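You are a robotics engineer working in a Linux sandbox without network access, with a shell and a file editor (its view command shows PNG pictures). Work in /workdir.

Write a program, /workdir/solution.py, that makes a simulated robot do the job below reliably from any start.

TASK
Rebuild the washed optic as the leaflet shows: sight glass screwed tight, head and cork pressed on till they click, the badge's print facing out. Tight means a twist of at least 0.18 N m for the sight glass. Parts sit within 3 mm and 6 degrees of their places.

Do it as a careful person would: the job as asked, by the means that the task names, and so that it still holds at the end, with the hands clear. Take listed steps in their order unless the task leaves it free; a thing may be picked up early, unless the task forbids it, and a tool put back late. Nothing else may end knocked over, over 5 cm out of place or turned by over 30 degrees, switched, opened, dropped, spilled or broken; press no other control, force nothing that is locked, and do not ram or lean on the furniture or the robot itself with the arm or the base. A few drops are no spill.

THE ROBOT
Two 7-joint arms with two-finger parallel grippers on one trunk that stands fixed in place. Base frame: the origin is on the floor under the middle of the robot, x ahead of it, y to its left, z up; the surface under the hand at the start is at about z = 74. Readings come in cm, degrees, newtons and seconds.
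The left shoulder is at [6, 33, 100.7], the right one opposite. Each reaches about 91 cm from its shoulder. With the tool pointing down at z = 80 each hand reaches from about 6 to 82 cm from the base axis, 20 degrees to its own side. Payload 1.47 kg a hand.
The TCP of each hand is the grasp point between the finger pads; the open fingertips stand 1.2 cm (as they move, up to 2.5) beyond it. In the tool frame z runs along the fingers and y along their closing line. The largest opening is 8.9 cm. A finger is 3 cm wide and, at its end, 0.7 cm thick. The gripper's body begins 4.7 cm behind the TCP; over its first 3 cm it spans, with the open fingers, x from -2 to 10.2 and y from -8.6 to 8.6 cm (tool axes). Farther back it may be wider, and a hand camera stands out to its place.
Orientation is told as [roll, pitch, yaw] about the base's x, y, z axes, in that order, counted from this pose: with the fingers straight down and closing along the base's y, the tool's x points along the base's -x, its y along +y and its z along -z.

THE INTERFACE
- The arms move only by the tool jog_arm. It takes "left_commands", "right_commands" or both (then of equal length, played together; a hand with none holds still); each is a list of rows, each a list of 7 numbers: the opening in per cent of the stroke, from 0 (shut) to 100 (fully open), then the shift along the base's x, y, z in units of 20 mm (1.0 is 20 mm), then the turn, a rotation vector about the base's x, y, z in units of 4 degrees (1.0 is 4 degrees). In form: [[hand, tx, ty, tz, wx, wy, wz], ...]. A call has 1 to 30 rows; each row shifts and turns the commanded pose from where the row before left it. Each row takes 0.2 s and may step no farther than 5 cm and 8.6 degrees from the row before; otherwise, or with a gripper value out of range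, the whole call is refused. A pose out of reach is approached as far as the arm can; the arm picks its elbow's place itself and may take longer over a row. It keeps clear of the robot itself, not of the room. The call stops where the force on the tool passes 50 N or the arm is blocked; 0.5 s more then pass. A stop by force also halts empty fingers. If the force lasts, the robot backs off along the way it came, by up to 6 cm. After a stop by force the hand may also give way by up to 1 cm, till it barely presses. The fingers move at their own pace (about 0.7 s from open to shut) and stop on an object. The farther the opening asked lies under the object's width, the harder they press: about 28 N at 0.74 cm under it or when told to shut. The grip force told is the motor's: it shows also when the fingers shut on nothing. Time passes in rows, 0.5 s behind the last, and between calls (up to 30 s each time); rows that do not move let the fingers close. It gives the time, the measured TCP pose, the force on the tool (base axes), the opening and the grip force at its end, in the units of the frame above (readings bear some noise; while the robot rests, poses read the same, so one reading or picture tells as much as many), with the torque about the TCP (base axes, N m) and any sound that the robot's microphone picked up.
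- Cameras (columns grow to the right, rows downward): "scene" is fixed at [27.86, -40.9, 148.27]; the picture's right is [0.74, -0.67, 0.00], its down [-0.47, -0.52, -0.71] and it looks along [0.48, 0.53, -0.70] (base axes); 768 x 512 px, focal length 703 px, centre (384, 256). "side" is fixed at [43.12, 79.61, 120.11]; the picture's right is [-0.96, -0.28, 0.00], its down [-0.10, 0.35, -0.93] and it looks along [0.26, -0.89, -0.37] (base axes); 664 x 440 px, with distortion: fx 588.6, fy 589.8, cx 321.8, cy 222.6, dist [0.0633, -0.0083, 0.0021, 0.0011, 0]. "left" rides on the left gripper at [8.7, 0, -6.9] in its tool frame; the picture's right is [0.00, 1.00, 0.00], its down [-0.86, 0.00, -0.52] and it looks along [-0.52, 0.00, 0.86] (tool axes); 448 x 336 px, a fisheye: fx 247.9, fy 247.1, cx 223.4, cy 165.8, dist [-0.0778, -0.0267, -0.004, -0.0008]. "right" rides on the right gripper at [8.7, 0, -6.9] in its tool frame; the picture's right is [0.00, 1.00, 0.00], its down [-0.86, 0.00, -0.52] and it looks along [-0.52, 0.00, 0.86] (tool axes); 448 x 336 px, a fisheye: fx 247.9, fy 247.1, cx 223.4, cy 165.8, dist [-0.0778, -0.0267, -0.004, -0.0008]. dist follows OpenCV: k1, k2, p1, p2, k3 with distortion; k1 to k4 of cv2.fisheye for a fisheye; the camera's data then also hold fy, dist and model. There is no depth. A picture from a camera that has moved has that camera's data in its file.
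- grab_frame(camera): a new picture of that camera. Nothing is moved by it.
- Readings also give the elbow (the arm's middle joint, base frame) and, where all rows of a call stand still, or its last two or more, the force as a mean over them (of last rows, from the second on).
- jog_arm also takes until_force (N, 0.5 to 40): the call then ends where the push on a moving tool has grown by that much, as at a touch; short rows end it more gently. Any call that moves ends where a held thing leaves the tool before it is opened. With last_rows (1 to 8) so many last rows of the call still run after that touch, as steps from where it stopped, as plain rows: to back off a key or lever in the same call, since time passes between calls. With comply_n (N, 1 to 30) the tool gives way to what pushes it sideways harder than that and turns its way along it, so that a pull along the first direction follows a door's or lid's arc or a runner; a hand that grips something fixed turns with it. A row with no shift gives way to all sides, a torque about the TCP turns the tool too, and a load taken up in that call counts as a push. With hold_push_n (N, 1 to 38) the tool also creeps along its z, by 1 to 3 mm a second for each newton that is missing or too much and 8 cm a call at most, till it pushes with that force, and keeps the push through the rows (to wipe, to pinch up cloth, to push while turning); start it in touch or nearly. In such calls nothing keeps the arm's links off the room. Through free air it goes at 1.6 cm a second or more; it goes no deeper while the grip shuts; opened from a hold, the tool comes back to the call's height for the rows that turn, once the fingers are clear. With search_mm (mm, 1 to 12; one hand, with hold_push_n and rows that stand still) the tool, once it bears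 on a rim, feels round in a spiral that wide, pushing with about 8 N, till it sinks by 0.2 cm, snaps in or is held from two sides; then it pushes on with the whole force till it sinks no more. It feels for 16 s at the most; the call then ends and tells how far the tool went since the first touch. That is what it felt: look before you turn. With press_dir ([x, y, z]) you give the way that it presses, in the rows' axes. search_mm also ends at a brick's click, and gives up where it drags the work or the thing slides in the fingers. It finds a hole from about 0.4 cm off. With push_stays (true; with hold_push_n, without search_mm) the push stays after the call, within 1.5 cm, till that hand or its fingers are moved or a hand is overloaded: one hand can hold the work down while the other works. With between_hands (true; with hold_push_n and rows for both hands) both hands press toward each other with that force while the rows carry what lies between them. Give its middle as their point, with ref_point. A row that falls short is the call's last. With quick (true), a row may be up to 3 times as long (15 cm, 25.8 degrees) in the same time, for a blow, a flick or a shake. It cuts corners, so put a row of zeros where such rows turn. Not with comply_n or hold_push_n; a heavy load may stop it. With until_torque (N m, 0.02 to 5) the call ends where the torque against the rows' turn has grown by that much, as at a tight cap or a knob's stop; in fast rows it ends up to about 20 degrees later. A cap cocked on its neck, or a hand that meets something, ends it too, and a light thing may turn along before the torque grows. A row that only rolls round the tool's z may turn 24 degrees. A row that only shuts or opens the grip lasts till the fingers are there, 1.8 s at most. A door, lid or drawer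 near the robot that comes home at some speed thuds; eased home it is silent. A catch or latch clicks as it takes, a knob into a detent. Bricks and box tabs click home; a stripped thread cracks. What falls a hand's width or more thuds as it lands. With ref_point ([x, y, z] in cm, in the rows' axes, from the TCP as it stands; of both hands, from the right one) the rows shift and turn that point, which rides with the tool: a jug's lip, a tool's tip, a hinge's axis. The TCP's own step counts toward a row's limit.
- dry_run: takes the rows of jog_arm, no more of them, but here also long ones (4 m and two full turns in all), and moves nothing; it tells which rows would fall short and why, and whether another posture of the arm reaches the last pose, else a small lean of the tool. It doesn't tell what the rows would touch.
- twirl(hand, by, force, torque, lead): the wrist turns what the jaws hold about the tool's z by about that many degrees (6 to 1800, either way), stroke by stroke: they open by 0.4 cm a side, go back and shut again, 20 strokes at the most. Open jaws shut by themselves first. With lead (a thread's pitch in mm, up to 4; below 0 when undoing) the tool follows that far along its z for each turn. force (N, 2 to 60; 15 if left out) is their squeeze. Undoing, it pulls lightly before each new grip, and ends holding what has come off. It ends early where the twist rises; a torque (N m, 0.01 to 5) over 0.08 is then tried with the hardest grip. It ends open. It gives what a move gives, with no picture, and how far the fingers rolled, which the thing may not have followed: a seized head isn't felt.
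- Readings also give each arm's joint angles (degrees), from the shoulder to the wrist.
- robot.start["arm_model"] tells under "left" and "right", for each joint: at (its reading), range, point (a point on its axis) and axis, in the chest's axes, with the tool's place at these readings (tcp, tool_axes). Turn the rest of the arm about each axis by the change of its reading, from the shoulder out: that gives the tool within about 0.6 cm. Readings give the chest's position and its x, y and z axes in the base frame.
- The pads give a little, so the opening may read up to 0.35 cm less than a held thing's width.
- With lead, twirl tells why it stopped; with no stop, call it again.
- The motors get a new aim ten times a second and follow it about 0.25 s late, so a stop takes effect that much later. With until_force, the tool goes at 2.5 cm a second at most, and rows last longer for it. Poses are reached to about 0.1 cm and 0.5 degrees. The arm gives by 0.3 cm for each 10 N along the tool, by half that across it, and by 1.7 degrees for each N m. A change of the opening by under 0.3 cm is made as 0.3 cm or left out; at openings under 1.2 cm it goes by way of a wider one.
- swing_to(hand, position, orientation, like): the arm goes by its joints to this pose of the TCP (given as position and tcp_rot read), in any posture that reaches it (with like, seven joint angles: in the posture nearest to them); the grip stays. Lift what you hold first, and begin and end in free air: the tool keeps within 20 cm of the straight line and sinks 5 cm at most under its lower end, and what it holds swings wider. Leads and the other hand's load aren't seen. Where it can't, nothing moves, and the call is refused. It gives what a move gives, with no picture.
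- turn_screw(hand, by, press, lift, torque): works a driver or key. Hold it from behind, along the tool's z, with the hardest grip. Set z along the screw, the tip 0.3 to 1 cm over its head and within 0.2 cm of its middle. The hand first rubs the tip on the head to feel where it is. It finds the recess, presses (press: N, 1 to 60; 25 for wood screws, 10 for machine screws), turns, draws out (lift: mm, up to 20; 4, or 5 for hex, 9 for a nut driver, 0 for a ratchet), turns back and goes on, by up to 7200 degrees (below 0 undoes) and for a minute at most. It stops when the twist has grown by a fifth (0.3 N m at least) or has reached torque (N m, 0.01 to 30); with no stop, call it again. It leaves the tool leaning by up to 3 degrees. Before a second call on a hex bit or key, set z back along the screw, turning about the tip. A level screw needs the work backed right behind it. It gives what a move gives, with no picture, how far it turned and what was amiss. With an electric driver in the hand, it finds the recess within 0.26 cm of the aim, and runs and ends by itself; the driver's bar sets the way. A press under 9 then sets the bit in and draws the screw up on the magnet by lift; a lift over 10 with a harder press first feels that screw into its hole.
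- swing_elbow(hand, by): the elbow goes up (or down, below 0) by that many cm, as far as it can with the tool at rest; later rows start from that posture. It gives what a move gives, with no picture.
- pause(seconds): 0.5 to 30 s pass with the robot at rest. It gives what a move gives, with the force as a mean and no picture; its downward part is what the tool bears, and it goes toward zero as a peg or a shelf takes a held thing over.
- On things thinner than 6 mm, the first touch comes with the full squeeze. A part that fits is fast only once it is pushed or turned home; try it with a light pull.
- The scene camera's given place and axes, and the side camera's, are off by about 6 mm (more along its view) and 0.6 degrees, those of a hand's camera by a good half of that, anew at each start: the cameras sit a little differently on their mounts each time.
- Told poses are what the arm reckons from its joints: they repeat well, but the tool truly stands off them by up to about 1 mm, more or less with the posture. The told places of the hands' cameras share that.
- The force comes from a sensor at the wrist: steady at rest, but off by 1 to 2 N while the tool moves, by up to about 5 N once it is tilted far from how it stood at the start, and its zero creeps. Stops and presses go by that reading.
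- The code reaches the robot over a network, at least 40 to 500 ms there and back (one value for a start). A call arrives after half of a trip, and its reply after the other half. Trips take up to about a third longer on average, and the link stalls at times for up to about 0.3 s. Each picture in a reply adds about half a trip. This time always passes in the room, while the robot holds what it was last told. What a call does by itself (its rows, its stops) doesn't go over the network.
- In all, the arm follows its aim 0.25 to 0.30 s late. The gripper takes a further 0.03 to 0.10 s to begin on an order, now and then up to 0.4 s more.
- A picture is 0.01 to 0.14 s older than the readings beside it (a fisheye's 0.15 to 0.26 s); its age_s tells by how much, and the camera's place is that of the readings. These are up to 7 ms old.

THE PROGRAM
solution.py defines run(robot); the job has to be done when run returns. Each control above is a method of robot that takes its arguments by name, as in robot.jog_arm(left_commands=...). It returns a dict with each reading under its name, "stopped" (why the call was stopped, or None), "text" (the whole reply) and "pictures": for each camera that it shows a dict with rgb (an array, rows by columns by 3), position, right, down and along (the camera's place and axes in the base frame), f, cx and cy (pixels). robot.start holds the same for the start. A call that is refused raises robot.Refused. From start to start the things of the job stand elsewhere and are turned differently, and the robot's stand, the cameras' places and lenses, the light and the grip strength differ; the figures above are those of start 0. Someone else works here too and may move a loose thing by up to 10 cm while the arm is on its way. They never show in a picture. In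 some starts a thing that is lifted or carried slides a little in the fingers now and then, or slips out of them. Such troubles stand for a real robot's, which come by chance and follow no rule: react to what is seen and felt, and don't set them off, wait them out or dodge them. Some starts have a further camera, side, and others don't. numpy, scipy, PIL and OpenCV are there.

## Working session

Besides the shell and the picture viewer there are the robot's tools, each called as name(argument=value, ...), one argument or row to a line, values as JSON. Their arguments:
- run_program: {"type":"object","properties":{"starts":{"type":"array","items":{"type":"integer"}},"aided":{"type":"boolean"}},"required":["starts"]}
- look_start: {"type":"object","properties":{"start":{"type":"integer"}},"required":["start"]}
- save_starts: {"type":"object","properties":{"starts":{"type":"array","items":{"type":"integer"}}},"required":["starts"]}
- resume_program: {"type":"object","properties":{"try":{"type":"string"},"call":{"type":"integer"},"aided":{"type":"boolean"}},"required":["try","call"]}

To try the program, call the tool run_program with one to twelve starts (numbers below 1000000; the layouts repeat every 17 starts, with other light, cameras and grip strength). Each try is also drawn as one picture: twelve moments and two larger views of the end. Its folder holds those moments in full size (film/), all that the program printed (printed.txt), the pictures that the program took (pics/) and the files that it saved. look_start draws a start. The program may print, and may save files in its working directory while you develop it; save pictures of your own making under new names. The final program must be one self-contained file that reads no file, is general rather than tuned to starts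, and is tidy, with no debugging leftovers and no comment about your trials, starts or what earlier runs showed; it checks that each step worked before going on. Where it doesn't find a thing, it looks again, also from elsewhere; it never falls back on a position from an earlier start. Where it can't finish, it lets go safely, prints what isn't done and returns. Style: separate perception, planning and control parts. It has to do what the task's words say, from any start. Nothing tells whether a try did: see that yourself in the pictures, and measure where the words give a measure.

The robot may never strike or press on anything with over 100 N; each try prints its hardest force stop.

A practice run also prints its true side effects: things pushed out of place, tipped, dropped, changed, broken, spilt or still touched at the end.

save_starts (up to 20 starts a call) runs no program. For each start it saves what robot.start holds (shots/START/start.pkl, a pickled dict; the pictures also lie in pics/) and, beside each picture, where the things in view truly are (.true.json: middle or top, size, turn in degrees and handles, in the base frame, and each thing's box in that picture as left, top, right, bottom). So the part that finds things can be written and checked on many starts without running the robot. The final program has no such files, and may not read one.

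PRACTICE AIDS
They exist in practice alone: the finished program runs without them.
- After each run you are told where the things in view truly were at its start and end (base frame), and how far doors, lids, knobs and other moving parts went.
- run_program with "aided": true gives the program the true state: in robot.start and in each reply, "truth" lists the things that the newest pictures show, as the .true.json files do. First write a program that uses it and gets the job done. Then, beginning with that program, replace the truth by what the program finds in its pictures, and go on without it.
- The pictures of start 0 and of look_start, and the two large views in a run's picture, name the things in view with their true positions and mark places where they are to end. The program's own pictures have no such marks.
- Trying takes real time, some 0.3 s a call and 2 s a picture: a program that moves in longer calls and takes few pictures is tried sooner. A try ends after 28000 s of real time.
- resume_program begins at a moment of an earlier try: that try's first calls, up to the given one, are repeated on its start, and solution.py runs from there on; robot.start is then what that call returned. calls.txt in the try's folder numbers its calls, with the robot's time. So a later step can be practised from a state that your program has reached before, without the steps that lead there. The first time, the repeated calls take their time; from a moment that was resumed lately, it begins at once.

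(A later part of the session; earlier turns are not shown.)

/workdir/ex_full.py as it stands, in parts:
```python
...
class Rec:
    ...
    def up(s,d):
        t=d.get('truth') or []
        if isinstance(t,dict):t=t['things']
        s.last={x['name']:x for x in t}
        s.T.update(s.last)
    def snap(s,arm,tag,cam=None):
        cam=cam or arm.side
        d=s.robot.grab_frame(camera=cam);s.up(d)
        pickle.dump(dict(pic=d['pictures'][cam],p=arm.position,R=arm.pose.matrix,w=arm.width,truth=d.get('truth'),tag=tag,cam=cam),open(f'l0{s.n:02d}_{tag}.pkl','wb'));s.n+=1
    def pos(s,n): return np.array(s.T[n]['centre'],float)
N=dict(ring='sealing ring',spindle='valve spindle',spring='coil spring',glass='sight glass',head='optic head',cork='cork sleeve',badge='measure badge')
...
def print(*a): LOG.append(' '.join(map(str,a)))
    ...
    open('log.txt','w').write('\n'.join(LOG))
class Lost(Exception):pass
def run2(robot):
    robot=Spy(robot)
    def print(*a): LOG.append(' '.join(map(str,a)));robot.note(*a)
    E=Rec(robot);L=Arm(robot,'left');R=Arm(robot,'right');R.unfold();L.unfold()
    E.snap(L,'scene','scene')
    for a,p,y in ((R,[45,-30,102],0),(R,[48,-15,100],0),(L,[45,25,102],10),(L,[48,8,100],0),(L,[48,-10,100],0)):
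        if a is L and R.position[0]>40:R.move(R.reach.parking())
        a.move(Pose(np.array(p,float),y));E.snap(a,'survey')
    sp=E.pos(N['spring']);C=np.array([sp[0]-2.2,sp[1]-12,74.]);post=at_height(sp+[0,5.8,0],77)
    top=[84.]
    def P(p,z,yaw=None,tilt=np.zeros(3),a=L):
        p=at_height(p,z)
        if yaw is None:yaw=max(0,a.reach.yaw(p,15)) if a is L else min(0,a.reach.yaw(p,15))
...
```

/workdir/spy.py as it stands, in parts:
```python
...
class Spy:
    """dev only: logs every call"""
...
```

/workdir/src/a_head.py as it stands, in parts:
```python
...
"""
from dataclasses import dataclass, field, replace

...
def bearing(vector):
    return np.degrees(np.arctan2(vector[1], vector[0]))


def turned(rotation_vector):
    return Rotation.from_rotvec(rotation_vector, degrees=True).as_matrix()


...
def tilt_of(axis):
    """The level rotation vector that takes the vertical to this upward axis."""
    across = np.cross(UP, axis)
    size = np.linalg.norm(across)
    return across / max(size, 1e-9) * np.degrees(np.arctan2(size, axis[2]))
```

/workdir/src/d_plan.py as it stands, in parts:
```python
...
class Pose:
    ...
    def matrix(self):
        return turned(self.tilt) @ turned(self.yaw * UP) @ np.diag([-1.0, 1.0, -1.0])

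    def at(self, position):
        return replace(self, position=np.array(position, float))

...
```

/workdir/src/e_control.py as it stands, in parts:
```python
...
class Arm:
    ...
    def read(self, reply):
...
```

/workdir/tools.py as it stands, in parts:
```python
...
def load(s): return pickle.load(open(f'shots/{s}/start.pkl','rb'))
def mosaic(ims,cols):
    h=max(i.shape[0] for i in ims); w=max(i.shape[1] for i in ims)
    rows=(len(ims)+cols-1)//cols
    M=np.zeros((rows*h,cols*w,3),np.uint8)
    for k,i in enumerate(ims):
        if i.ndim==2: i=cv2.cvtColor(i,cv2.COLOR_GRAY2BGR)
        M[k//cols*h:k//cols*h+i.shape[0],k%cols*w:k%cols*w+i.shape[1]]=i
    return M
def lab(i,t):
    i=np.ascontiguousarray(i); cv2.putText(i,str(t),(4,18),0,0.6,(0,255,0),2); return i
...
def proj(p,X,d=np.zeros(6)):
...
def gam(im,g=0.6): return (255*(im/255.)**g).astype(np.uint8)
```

View /workdir/v/a.png

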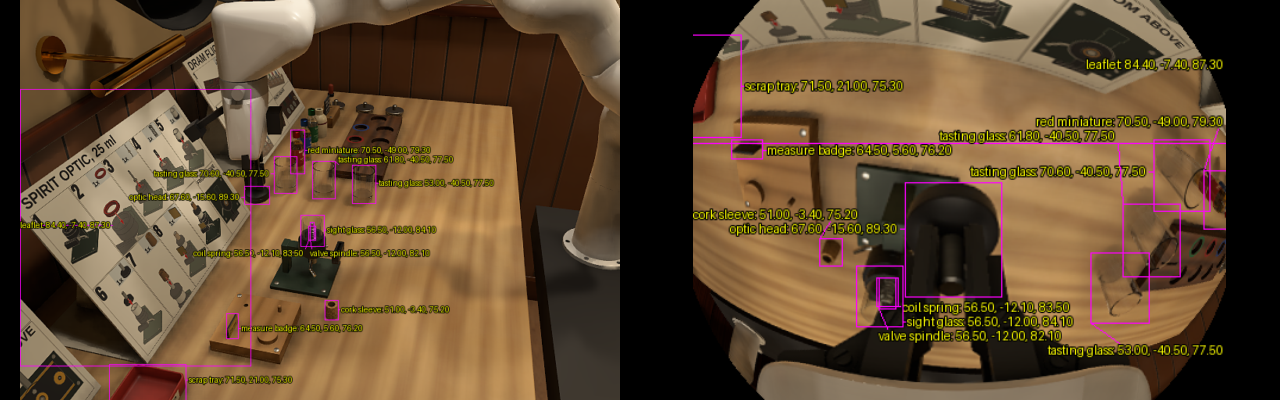

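```bash
cd /workdir && python -c "
from tools import *
ims=[]
for s,c in ((8,'side'),(16,'side'),(2,'side'),(5,'side'),(5,'scene'),(7,'scene')):
    p=load(s)['pictures'][c];ims.append(lab(gam(cv2.resize(p['rgb'][:,:,::-1],(600,400),interpolation=cv2.INTER_AREA),.7),f'{s} {c}'))
cv2.imwrite('v/a.png',mosaic(ims,2))"
```

```text
(no output)
```

View /workdir/v/a.png

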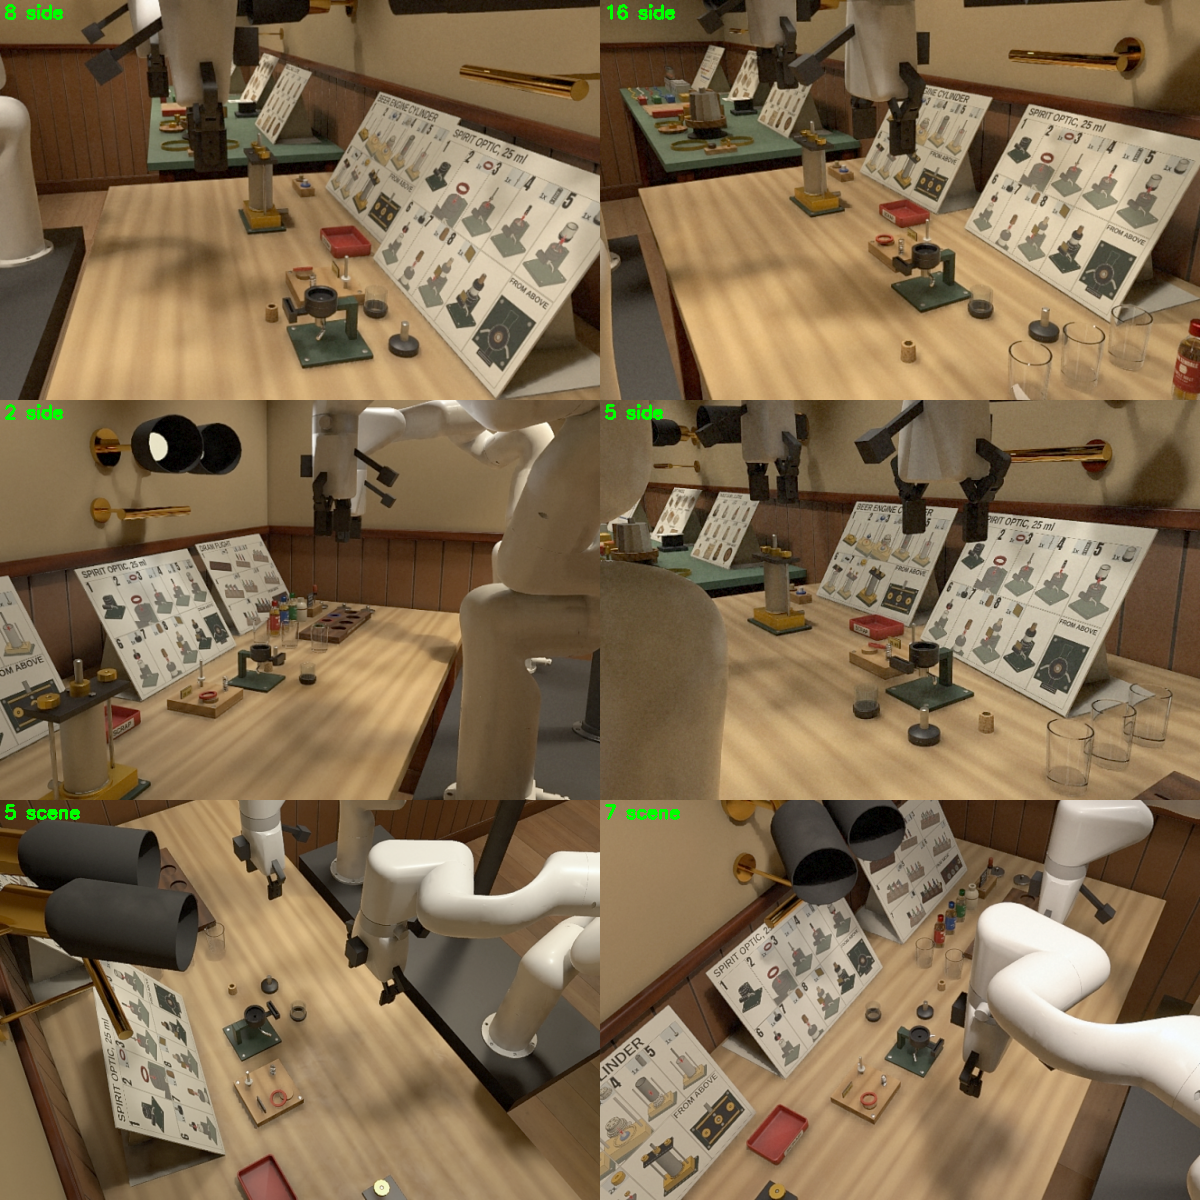

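```bash
cd /workdir && cat > t1.py <<'EOF'
from tools import *
from scipy.optimize import least_squares
np.set_printoptions(precision=1,suppress=True)
cup={2:[56.5,3,0],5:[56.5,3,0],7:[61.5,3,0],16:[56.5,-7,0],8:[56.5,-12,0]}
def tri(obs):
    f=lambda X:np.concatenate([proj(load(s)['pictures'][c],X+cup[s])-np.array([u%600,v%400])/(600/(768 if c=='scene' else 664)) for s,c,u,v in obs])
    r=least_squares(f,[15,0,125.]);print(r.x,r.fun)
tri([(2,'side',180,445),(5,'scene',186,931),(7,'scene',826,875)])
tri([(2,'side',222,448),(5,'scene',150,862),(7,'scene',875,830)])
print('bar');tri([(2,'side',120,513),(5,'scene',124,1035),(16,'side',1010,56),(8,'side',462,70)])
tri([(2,'side',190,512),(16,'side',1122,63),(8,'side',580,86)])
print('leaflet top L,R; bottom L,R')
tri([(2,'side',75,570),(5,'side',982,510),(16,'side',1031,103),(7,'scene',706,972)])
tri([(2,'side',187,550),(5,'side',1153,520),(7,'scene',812,900)])
tri([(2,'side',130,702),(5,'side',915,650),(7,'scene',778,1075),(5,'scene',224,1155)])
tri([(2,'side',240,655),(5,'side',1068,717),(16,'side',1110,315),(8,'side',497,397)])
EOF
python t1.py
```

```text
[ 13.4   9.3 125.2] [-3.4  1.3  1.5  2.6  3.3 -4.1]
[ 12.9  -5.7 125.9] [-4.5 -1.   0.6  5.3  6.3 -4.6]
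bar
[ 26.4  12.  111.3] [ 1.4  2.4  9.1  2.4 -0.7 -0.7 11.  -4. ]
[ 25.3 -12.8 111.4] [ 2.2 -1.7 -6.7  1.9  4.8 -0.5]
leaflet top L,R; bottom L,R
[ 36.4  19.8 100.5] [-16.1  -2.1  12.6   2.7 -15.4   0.3  12.   -4.2]
[ 34.6 -14.6  99.8] [-21.1   3.8  -8.    8.6  16.1 -18.8]
[20.2 22.2 74.3] [ -7.9   0.3  15.  -12.6  17.5  13.9  -0.7   2.4]
[ 17.6 -17.6  73.6] [ -9.3  -3.2  23.4  -9.8 -38.9  -0.3   7.    9.7]
```

```bash
cd /workdir && python - <<'EOF'
t=open('/workdir/ex_full.py').read()
i=t.index('class Lost')
t=t[:i]+'''def run2(robot):
    robot=Spy(robot);E=Rec(robot)
    d=robot.jog_arm(left_commands=[[0,0,0,.5,0,0,0]]*5);print(d['text'].split('truth')[0][-600:])
    d=robot.grab_frame(camera='left');E.up(d);print(E.last.get(N['spindle']))
'''
open('/workdir/ex.py','w').write(t)
EOF
cat src/a_head.py src/d_plan.py src/e_control.py spy.py ex.py > solution.py; python -c "import solution"; grep -B3 -A3 'ring lift' runs/016_start9/calls.log | cut -c1-220 | head -12; grep -h 'leant on' runs/016*/calls.log | wc -l
```

```text
#   ring grasp t=83 in tool [-0.38 -0.94  2.74] tilt 18 yaw 80 w 1.88
50 85s l jog_ 4r g2.10 d[1.49,0.12,3.71] t[0.0,0.0,0.0]  -> [66.54,16.1,81.48] [0.2,22.1,4.9] F[0.0,0.5,-0.4] w2.2 g0.0 
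51 85s l grab {'camera': 'left'} ->  
#   ring lift t=85 in tool [-0.45 -1.01  4.65] tilt 18 yaw 80 w 2.2
# SLID ring lift 84.8 [-0.08 -0.07  1.91] 18
52 86s l jog_ 3r g2.10 d[0.0,0.0,7.52] t[-1.6,-5.8,0.4]  -> [66.55,16.1,89.08] [-2.0,16.5,4.6] F[0.0,0.5,-0.3] w2.2 g0.0 
53 89s l jog_ 7r g2.10 d[-5.05,-18.1,-0.08] t[2.7,-16.4,-4.8]  -> [61.47,-2.11,88.91] [0.0,0.1,-0.1] F[0.1,-0.1,-0.3] w2.2 g0.1 
54 90s l jog_ 1r g2.10 d[0.03,0.11,-1.91] t[0.0,0.0,0.0]  -> [61.49,-1.94,87.04] [-0.1,0.1,0.0] F[0.0,0.5,-0.7] w2.2 g0.1 
--
#   ring grasp t=108 in tool [0.04 0.   2.23] tilt 21 yaw -69 w 1.92
69 110s l jog_ 4r g2.10 d[1.11,-0.55,3.8] t[0.0,0.0,0.0]  -> [67.1,14.09,83.13] [-0.2,-18.1,153.3] F[0.0,0.2,-0.2] w1.92 g7.6 
70 110s l grab {'camera': 'left'} ->  
4
```

resume_program(
  try="014_start3",
  call=72,
  aided=true,
)

```text
start 3: the program ran to its end; ended at 121 s after 2 calls; force stops 0; side effects: none; picture: runs/017_start3/film.png
truly, at the start (base frame, cm): sealing ring middle [68.7, 20.8, 77.2], turned 90.0 degrees; valve spindle middle [74.5, 15.0, 78.3], turned 90.0 degrees; coil spring middle [68.7, 15.0, 77.7], turned 90.0 degrees; measure badge middle [74.5, 20.6, 76.2], turned -90.0 degrees; sight glass middle [60.4, -4.8, 76.1], turned 44.0 degrees; optic head middle [78.2, -1.0, 76.2], turned -165.0 degrees; cork sleeve middle [66.5, -13.8, 75.2], turned -28.0 degrees; thumb nut middle [67.0, 50.0, 91.2], turned -90.0 degrees
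truly, at the end (base frame, cm): sealing ring middle [66.5, 3.1, 81.8], turned 82.0 degrees; valve spindle middle [74.5, 15.0, 78.3], turned 87.0 degrees; coil spring middle [68.7, 15.0, 77.7], turned 90.0 degrees; measure badge middle [74.5, 20.6, 76.2], turned -90.0 degrees; sight glass middle [60.4, -4.8, 76.1], turned 44.0 degrees; optic head middle [78.2, -1.0, 76.2], turned -165.0 degrees; cork sleeve middle [66.5, -13.8, 75.2], turned -28.0 degrees; scrap tray middle [81.5, 36.0, 75.3], turned -90.0 degrees; leaflet middle [99.0, 0.0, 87.3], turned -92.0 degrees; thumb nut middle [67.0, 50.0, 91.2], turned -90.0 degrees; top cover middle [67.0, 55.0, 90.5], turned -90.0 degrees; steel barrel middle [67.0, 55.0, 83.7], turned -90.0 degrees; piston middle [67.0, 55.0, 87.6], turned -90.0 degrees; valve cage middle [67.0, 55.0, 78.7], turned -90.0 degrees; tasting glass middle [71.8, -25.5, 77.5], turned 90.0 degrees; tasting glass middle [80.6, -25.5, 77.5], turned 90.0 degrees
```

```bash
cd /workdir && R=$(ls -d runs/*|tail -1); echo $R; cat $R/calls.log | cut -c1-330; tail -2 $R/log.txt | cut -c1-300
```

```text
runs/017_start3
1 121s l jog_ 5r g0.00 d[0.0,0.0,5.0] t[0.0,0.0,0.0]  -> [74.48,14.93,87.49] [-0.2,-0.1,0.2] F[-0.2,-0.2,-0.5] w0.0 g20.8 ['stopped in row 5 (left hand): the held thing left the tool; the commanded pose is now the measured one']
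2 121s l grab {'camera': 'left'} ->  
stopped in row 5 (left hand): the held thing left the tool; the commanded pose is now the measured one
{'name': 'valve spindle', 'centre': [74.4, 15.0, 78.3], 'size': [1.6, 1.6, 7.6], 'yaw': 87.0, 'tilt': 1, 'foot_top_z': [74.5, 82.1]}
```

```bash
cd /workdir && grep -l 'leant on' runs/016*/calls.log; cat > show.py <<'EOF'
import sys,os
from tools import *
# show.py 'glob1,glob2' x0,y0,x1,y1,scale,cols
x0,y0,x1,y1,k,cols=[float(a) for a in sys.argv[2].split(',')]
fs=sum([sorted(glob.glob('runs/'+g+'.pkl')) for g in sys.argv[1].split(',')],[])
ims=[lab(gam(cv2.resize(pickle.load(open(f,'rb'))['pic']['rgb'][int(y0):int(y1),int(x0):int(x1),::-1],None,fx=k,fy=k,interpolation=cv2.INTER_CUBIC),.75),f.split('/')[1][9:]+' '+os.path.basename(f)[2:-4]) for f in fs]
cv2.imwrite('v/a.png',mosaic(ims,int(cols)))
EOF
python show.py '016_start7/*survey,016_start7/*glass_pre,016_start7/*cork_pre' 0,0,448,336,1,3
```

```text
runs/016_start8/calls.log
```

View /workdir/v/a.png

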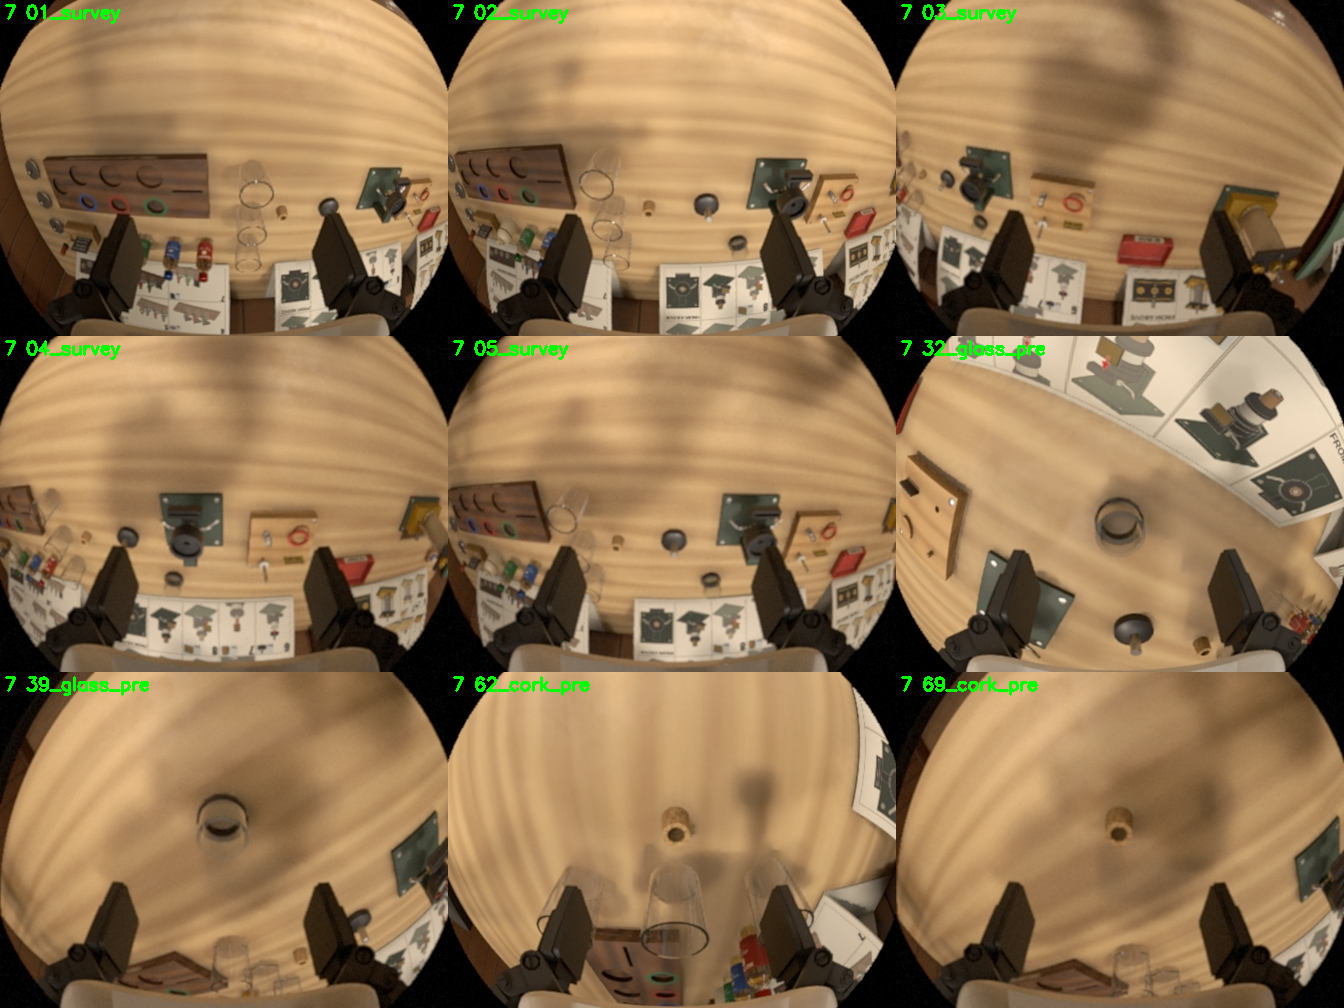

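```bash
cd /workdir && python show.py '016_start4/*_lift,016_start4/*_over' 154,110,294,320,1.6,7; grep -h ' over ' runs/016*/log.txt | awk '{print $1,$6,$7,$8,$9,$10,$11,$12}' | sort | awk '{a[$1]=a[$1]" |"$0} END{for(k in a){gsub(k,"",a[k]);gsub("tilt","t",a[k]);gsub("yaw","",a[k]);print k,a[k]}}'
```

```text
spindle  | [ 0.05 -0.08 4.2 ] t 0 | [ 0.1 -0.09 4.41] t 0  | [-0.02 -0.08 4.28] t 0  90 | [-0.05 -0.1 4.4 ] t 0  | [-0.07 0.01 4.24] t 0  90 | [-0.1 -0.03 4.24] t 0  90
ring  | [ 0.01 -0.02 2.33] t 7  | [ 0.02 -0.07 2.37] t 12  | [ 0.06 -0.12 2.36] t 0  | [ 0.12 -0.03 2.53] t 0  | [-0.02 -0.04 2.33] t 3  -68 | [-0.26 -0.03 2.32] t 3  -15 | [-3.83 16.96 10. ] t 18 
cork  | [ 0.02 -0.04 2.18] t 0  | [ 0.02 -0.09 2.19] t 0  | [ 0.1 -0.08 2.24] t 0  | [-0.05 -0.02 2.13] t 1  -38 | [0. 0.01 2.35] t 0  -5
badge  | [ 0.02 -0.08 2.74] t 0  | [ 0.1 -0.02 2.88] t 0  | [ 0.1 -0.06 2.85] t 0  | [ 0.13 -0.11 2.72] t 0  | [0.02 0.02 2.82] t 0  -90
glass  | [ 0.02 -0.05 2.62] t 0  | [ 0.05 -0.04 2.63] t 0  | [-0.02 -0.02 2.52] t 0  -7 | [-0.04 -0. 2.39] t 0  -47 | [-0.13 -0.16 2.45] t 0  11 | [-0.16 -0.05 2.45] t 0  -109
spring  | [ 0.05 -0.08 2.5 ] t 1 | [ 0.09 -0.04 2.48] t 0  | [ 0.11 -0.06 2.5 ] t 0 | [-0.03 -0.13 2.53] t 0  111 | [0.02 0.03 2.56] t 0  90 | [0.03 0.04 2.37] t 0  90
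head  | [ 0.04 -0.08 2.49] t 0  | [-0.02 -0.04 2.5 ] t 0  | [0.02 0.07 2.53] t 0  -130 | [0.04 0.04 2.49] t 0  -64 | [0.08 0.01 2.51] t 0  68
LOST  | 15.0, 77.0] 18    
```

View /workdir/v/a.png

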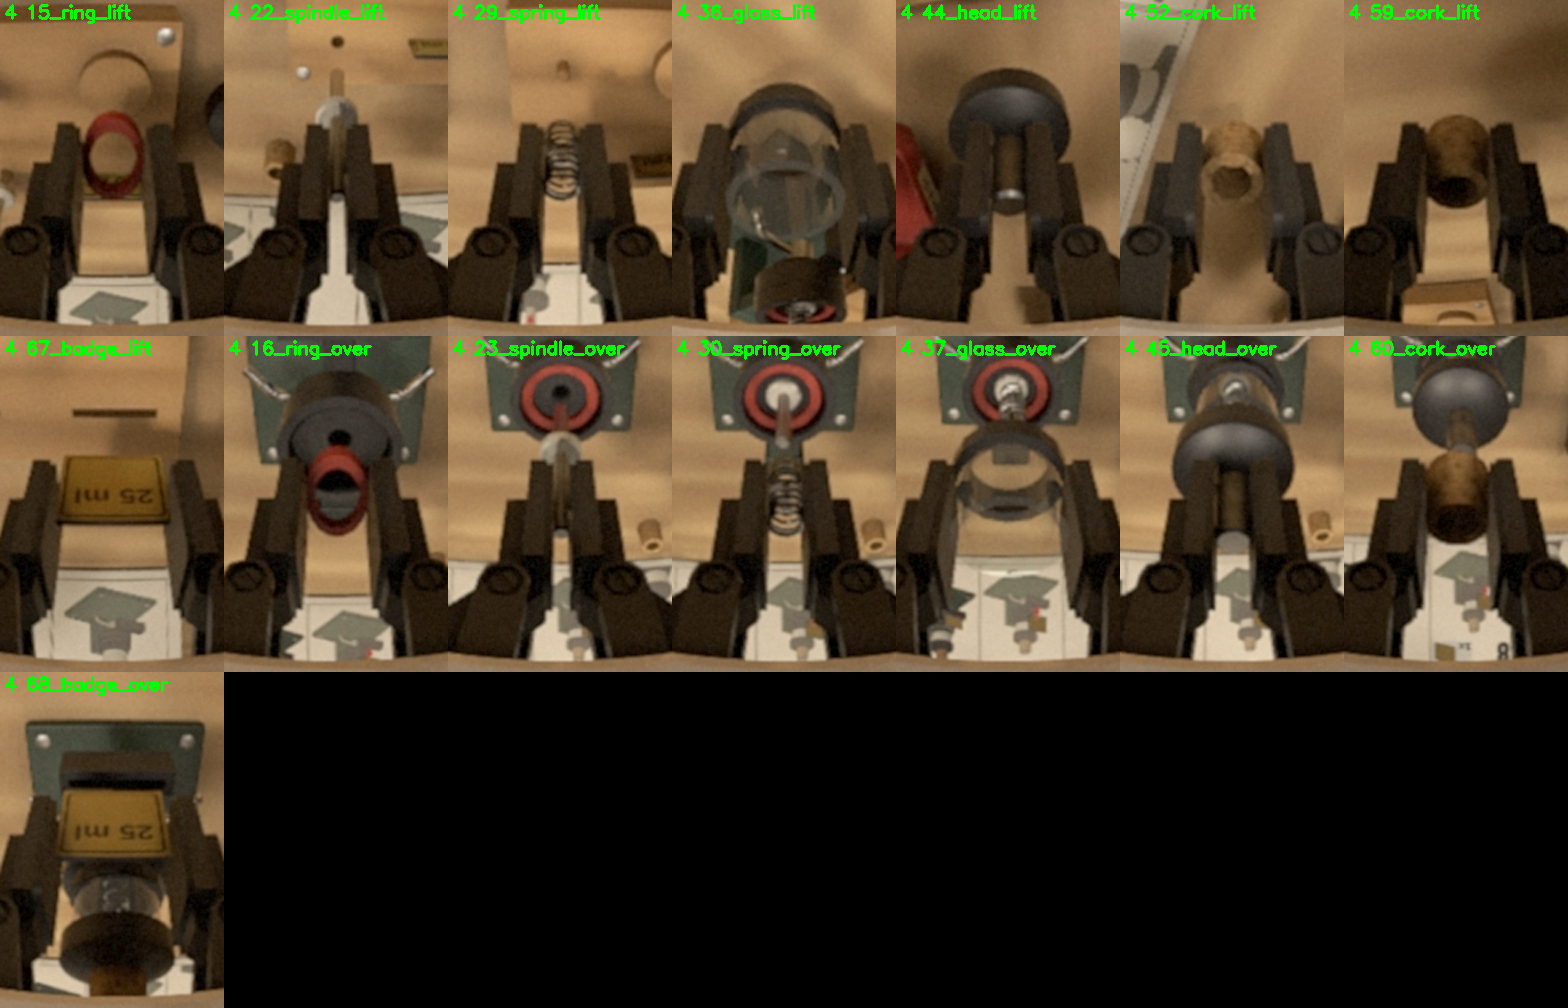

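```bash
cd /workdir && python show.py '016_start2/*_low,016_start2/*ring_pre,016_start2/*_done' 159,60,289,235,2,6
```

```text
(no output)
```

View /workdir/v/a.png

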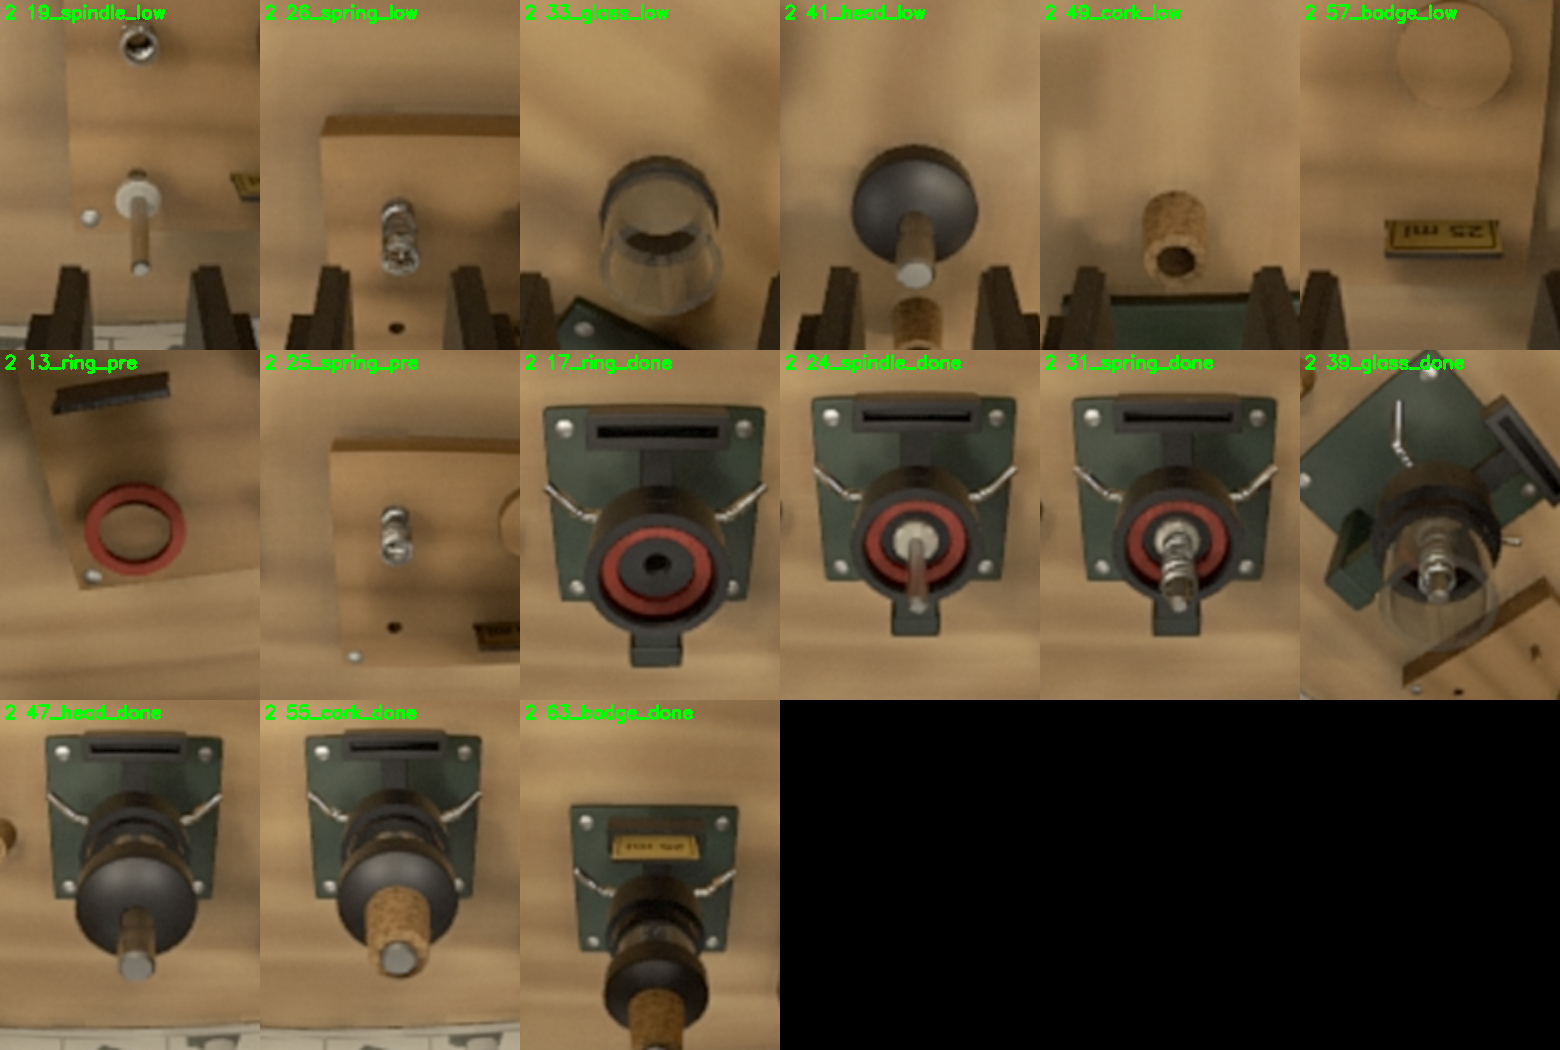

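```bash
cd /workdir && cat > src/b_solids.py <<'EOF'

# --------------------------------------------------------------------------
# Shapes
# --------------------------------------------------------------------------

@dataclass(frozen=True)
class Cone:
    """An upright cylinder or cut cone, with a bore if one is given."""
    radii: tuple
    heights: tuple
    side: str
    top: str
    bore: float = 0.0
    at: tuple = (0.0, 0.0)
    inside: str = "hole"

    @property
    def bounds(self):
        reach = max(self.radii)
        return (np.array([self.at[0] - reach, self.at[1] - reach, self.heights[0]]),
                np.array([self.at[0] + reach, self.at[1] + reach, self.heights[1]]))

    def hits(self, origin, rays):
        """For each face: how far the rays go to it, which of them meet it, and its paint."""
        x, y, z = origin - [*self.at, 0.0]
        u, v, w = rays.T
        low, high = self.heights
        slope = (self.radii[1] - self.radii[0]) / (high - low)
        walls = [(self.radii[0] + slope * (z - low), slope, -1.0, self.side)]
        if self.bore:
            walls.append((self.bore, 0.0, 1.0, self.inside))
        for radius, slope, sign, paint in walls:
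            a = u * u + v * v - (slope * w) ** 2
            b = x * u + y * v - radius * slope * w
            far = (sign * np.sqrt(b * b - a * (x * x + y * y - radius * radius)) - b) / a
            yield far, (z + far * w > low) & (z + far * w < high), paint
        for radius, height in zip(self.radii, self.heights):
            far = (height - z) / w
            out = np.hypot(x + far * u, y + far * v)
            yield far, (out < radius) & (out >= self.bore), self.top


@dataclass(frozen=True)
class Box:
    x: tuple
    y: tuple
    heights: tuple
    side: str
    top: str

    @property
    def bounds(self):
        return np.sort([self.x, self.y, self.heights]).T

    def hits(self, origin, rays):
        first, second = ((corner - origin)[:, None] / rays.T for corner in self.bounds)
        enter = np.minimum(first, second)
        far = enter.max(axis=0)
        met = far < np.maximum(first, second).min(axis=0)
        yield far, met & (enter[2] < far), self.side
        yield far, met & (enter[2] == far), self.top


def rod(radius, low, high, side, top=None, **more):
    return Cone((radius, radius), (low, high), side, top or side, **more)


@dataclass(frozen=True)
class Body:
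    """A shape (a tuple of solids) at a place."""
    shape: tuple
    position: np.ndarray
    matrix: np.ndarray = field(default_factory=lambda: np.eye(3))

    @property
    def axis(self):
        return self.matrix[:, 2]

    @property
    def yaw(self):
        return bearing(self.matrix[:, 0])

    @property
    def lean(self):
        return np.linalg.norm(tilt_of(self.axis))

    def to_base(self, points):
        return self.position + np.asarray(points) @ self.matrix.T

    def to_own(self, points):
        return (np.asarray(points) - self.position) @ self.matrix

    def moved(self, shift=(0.0, 0.0, 0.0), turn=(0.0, 0.0, 0.0)):
        return Body(self.shape, self.position + shift, turned(turn) @ self.matrix)

    def corners(self):
        return self.to_base([corner for solid in self.shape
                             for corner in product(*zip(*solid.bounds))])

    def cast(self, origin, rays):
        """How far each ray goes to this body (inf for a miss) and the paint that it meets."""
        origin, rays = self.to_own(origin), rays @ self.matrix
        depth, paints = np.full(len(rays), np.inf), np.zeros(len(rays), int)
        for solid in self.shape:
            low, high = solid.bounds
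            middle = (low + high) / 2 - origin
            limit = middle @ middle - np.sum((high - low) ** 2) / 4
            near = np.flatnonzero(rays @ middle > (np.sqrt(limit) if limit > 0 else -np.inf))
            with np.errstate(invalid="ignore", divide="ignore"):
                for far, met, paint in solid.hits(origin, rays[near]):
                    met &= (far > 0) & (far < depth[near])
                    depth[near[met]], paints[near[met]] = far[met], PAINT_NUMBER[paint]
        return depth, paints

EOF
cat > src/b_shapes.py <<'EOF'

# Colours as shares of the red, green and blue of the bare bar top.
PAINTS = {
    "bar": (1.0, 1.0, 1.0),
    "board": (1.0, 0.95, 0.9), "board side": (0.6, 0.52, 0.42),
    "green": (0.33, 0.47, 0.6), "green side": (0.22, 0.27, 0.3),
    "grey": (0.36, 0.43, 0.62), "grey side": (0.27, 0.27, 0.3), "hole": (0.12, 0.13, 0.17),
    "steel": (0.85, 1.0, 1.35), "steel side": (0.65, 0.65, 0.7), "coil": (0.55, 0.6, 0.72),
    "white": (1.0, 1.15, 1.5), "white side": (0.8, 0.85, 0.95),
    "red": (0.9, 0.45, 0.55), "red side": (0.6, 0.25, 0.25),
    "cork": (0.95, 0.9, 0.8), "cork side": (0.72, 0.62, 0.5), "bore": (0.35, 0.28, 0.22),
    "print": (0.7, 0.68, 0.4), "finger": (0.2, 0.2, 0.22),
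}
PAINT_NUMBER = {name: number for number, name in enumerate(PAINTS)}
COLOURS = np.array(list(PAINTS.values()), np.float32)

# The stand, about the axis of its cup, with the badge's slot towards -x.
RIM, FLOOR, SLOT_X, SLOT_TOP, SLOT_FLOOR = 8.5, 7.5, -4.6, 7.2, 6.0
STAND = (
    Box((-4.0, 6.5), (-5.0, 5.0), (0.0, 0.55), "green side", "green"),
    *(rod(0.4, 0.55, 0.75, "steel", at=at) for at in product((-3.1, 5.6), (-4.1, 4.1))),
    Box((4.0, 5.6), (-0.9, 0.9), (0.55, 7.2), "green side", "green"),
    Box((2.2, 4.0), (-0.9, 0.9), (6.0, 7.2), "green side", "green"),
    rod(2.39, 5.6, FLOOR, "grey side", "grey", bore=0.42),
    rod(0.5, 5.6, 5.8, "hole"),
    rod(2.39, FLOOR, RIM, "grey side", "grey", bore=1.87, inside="grey side"),
    Box((-4.1, -2.2), (-0.6, 0.6), (5.6, 6.4), "grey side", "grey"),
    Box((-5.2, -4.1), (-2.26, 2.26), (5.6, SLOT_TOP), "grey side", "grey"),
    Box((SLOT_X - 0.21, SLOT_X + 0.21), (-1.87, 1.87), (SLOT_TOP, SLOT_TOP + 0.01), "hole", "hole"),
)

# The tray, about the post that the ring lies on.
TRAY_TOP, POST_TOP, POST_RADIUS = 2.2, 3.0, 1.55
TRAY = (
    Box((-2.7, 7.8), (-8.3, 2.7), (0.0, TRAY_TOP), "board side", "board"),
    rod(POST_RADIUS, TRAY_TOP, POST_TOP, "board side", "board"),
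    *(rod(0.3, TRAY_TOP, TRAY_TOP + 0.15, "steel", at=at) for at in ((-1.9, 1.9), (7.0, -7.5))),
)

# The parts, each about the middle of its foot. The badge's print faces -x.
RING = (rod(1.8, 0.0, 0.5, "red side", "red", bore=1.35, inside="red side"),)
SPINDLE = (rod(0.3, 0.0, 7.6, "steel side", "steel"), rod(0.8, 3.2, 3.7, "white side", "white"))
SPRING = (rod(0.6, 0.0, 3.0, "coil"),)
GLASS = (rod(1.8, 0.0, 0.6, "grey side", bore=1.5, inside="grey side"),
         rod(2.05, 0.6, 1.2, "grey side", "grey", bore=1.5, inside="grey side"))
HEAD = (rod(2.2, 0.0, 1.1, "grey side", "grey"), Cone((2.2, 0.6), (1.1, 1.7), "grey", "grey"),
        rod(0.58, 1.7, 4.4, "steel side", "steel"))
CORK = (Cone((1.1, 0.95), (0.0, 2.4), "cork side", "cork", bore=0.58, inside="bore"),)
BADGE = (Box((-0.15, -0.14), (-1.8, 1.8), (0.0, 3.4), "print", "grey"),
         Box((-0.14, 0.15), (-1.8, 1.8), (0.0, 3.4), "grey side", "grey"))

STROKE = 8.9


def fingertip(width):
    """How far the fingertips stand beyond the TCP at this opening."""
    return float(np.interp(width, (0.0, 2.0, 4.0, 6.0, 7.5, STROKE), (2.46, 2.52, 2.42, 2.12, 1.75, 1.23)))


def gripper(width):
    """The fingers, their links, the gripper's body and its camera, in the tool frame."""
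    tip, half = fingertip(width), width / 2
    fingers = ((1.5, 0.0, 0.7, 0.0, 2.3), (1.6, 0.1, 1.6, 2.3, 4.2), (1.8, 0.1, 3.7, 4.2, 7.2))
    return (*(Box((-wide, wide), (sign * (half + inner), sign * (half + outer)),
                  (tip - back, tip - front), "finger", "finger")
              for wide, inner, outer, front, back in fingers for sign in (-1, 1)),
            Box((-2.0, 2.0), (-max(6.0, half + 4.2), max(6.0, half + 4.2)), (-7.7, -4.7), "finger", "finger"),
            Box((-4.0, 4.0), (-6.0, 6.0), (-22.0, -7.7), "finger", "finger"))

EOF
cat > src/c_view.py <<'EOF'

# --------------------------------------------------------------------------
# Perception
# --------------------------------------------------------------------------

BLUR = 1.1  # of the hand cameras, in pixels


def smooth(image, sigma):
    return cv2.GaussianBlur(image, (0, 0), sigma, borderType=cv2.BORDER_REPLICATE)


class Lens:
    """A hand's fisheye camera, and how far it sits off its told place (cm and degrees)."""

    def __init__(self, picture):
        self.focal = np.array([picture["f"], picture["fy"]])
        self.centre = np.array([picture["cx"], picture["cy"]])
        self.terms = np.append(np.asarray(picture["dist"])[::-1], 1.0)
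        self.mount = np.zeros(6)
        height, width = picture["rgb"].shape[:2]
        pixels = np.stack(np.meshgrid(np.arange(width), np.arange(height)), axis=-1)
        jitter = np.random.default_rng(0).uniform(0.0, 0.5, pixels.shape)
        self.rays = self.rays_of(pixels)
        self.samples = np.stack([self.rays_of(pixels + jitter - 0.5), self.rays_of(pixels + jitter)], axis=2)
        self.lit = self.rays[..., 2] > np.cos(np.radians(54.0))

    def bent(self, angle):
        return angle * np.polyval(self.terms, angle * angle)

    def rays_of(self, pixels):
        flat = (pixels - self.centre) / self.focal
        radius = np.maximum(np.linalg.norm(flat, axis=-1, keepdims=True), 1e-9)
        angles = np.linspace(0.0, 1.25, 500)
        angle = np.interp(radius, self.bent(angles), angles)
        return np.concatenate([flat / radius * np.sin(angle), np.cos(angle)], axis=-1)

    def pixels_of(self, points):
        radius = np.maximum(np.linalg.norm(points[..., :2], axis=-1, keepdims=True), 1e-9)
        angle = np.minimum(np.arctan2(radius, points[..., 2:]), 1.25)
        return self.centre + self.focal * points[..., :2] / radius * self.bent(angle)


class View:
    """A picture of a hand camera, in colours relative to the bar top."""

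    def __init__(self, picture, lens, pose, width):
        self.lens, self.pose = lens, pose
        self.told_place = np.array(picture["position"], float)
        self.told_axes = np.array([picture["right"], picture["down"], picture["along"]]).T
        self.hand = Body(gripper(width), pose.position, pose.matrix)
        place, axes = self.frame()
        coarse = lens.rays[::2, ::2]
        hidden = np.isfinite(self.hand.cast(place, coarse.reshape(-1, 3) @ axes.T)[0])
        hidden = cv2.resize(hidden.reshape(coarse.shape[:2]).astype(np.uint8), lens.lit.shape[::-1])
        hidden[-34:] = 1
        self.open = lens.lit & (hidden == 0)
        self.clear = ndimage.binary_erosion(self.open, iterations=8)
        rgb = np.asarray(picture["rgb"], np.float32)
        warmth = rgb[..., 0] + rgb[..., 1] - 2 * rgb[..., 2]
        wood = self.clear & (warmth > np.median(warmth[self.clear]))
        self.image = rgb / np.median(rgb[wood], axis=0)

    def frame(self, mount=None):
        mount = self.lens.mount if mount is None else mount
        return self.told_place + self.told_axes @ mount[:3], self.told_axes @ turned(mount[3:])

    def project(self, points, mount=None):
        place, axes = self.frame(mount)
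        return self.lens.pixels_of((points - place) @ axes)

    def shows(self, points):
        column, row = np.moveaxis(np.rint(self.project(points)).astype(int), -1, 0)
        return self.clear[np.clip(row, 0, self.clear.shape[0] - 1), np.clip(column, 0, self.clear.shape[1] - 1)]


class Sketch:
    """What a body would look like in a view, in a window of the picture around it."""

    def __init__(self, view, body, others=(), mount=None, margin=8):
        self.view = view
        place, axes = view.frame(mount)
        outline = view.project(body.corners(), mount)
        size = view.clear.shape[::-1]
        left, top = np.clip(outline.min(axis=0).astype(int) - margin, 0, np.subtract(size, 2))
        right, bottom = np.clip(outline.max(axis=0).astype(int) + margin, [left + 2, top + 2], size)
        self.window = np.s_[top:bottom, left:right]
        samples = view.lens.samples[self.window]
        rays = samples.reshape(-1, 3) @ axes.T
        depth, paints = body.cast(place, rays)
        covered = np.zeros(len(rays), bool)
        for other in others:
            its_depth, its_paints = other.cast(place, rays)
            covered |= its_depth < depth
            paints = np.where(its_depth < depth, its_paints, paints) if False else paints
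        self.depth = depth.reshape(samples.shape[:3]).min(axis=2).astype(np.float32)
        self.paints = paints.reshape(samples.shape[:3])
        self.covered = covered.reshape(samples.shape[:3]).any(axis=2)

EOF
sed -i 's/^from dataclasses import dataclass, field, replace/from dataclasses import dataclass, field, replace\nfrom itertools import product/' src/a_head.py
```

```text
(no output)
```

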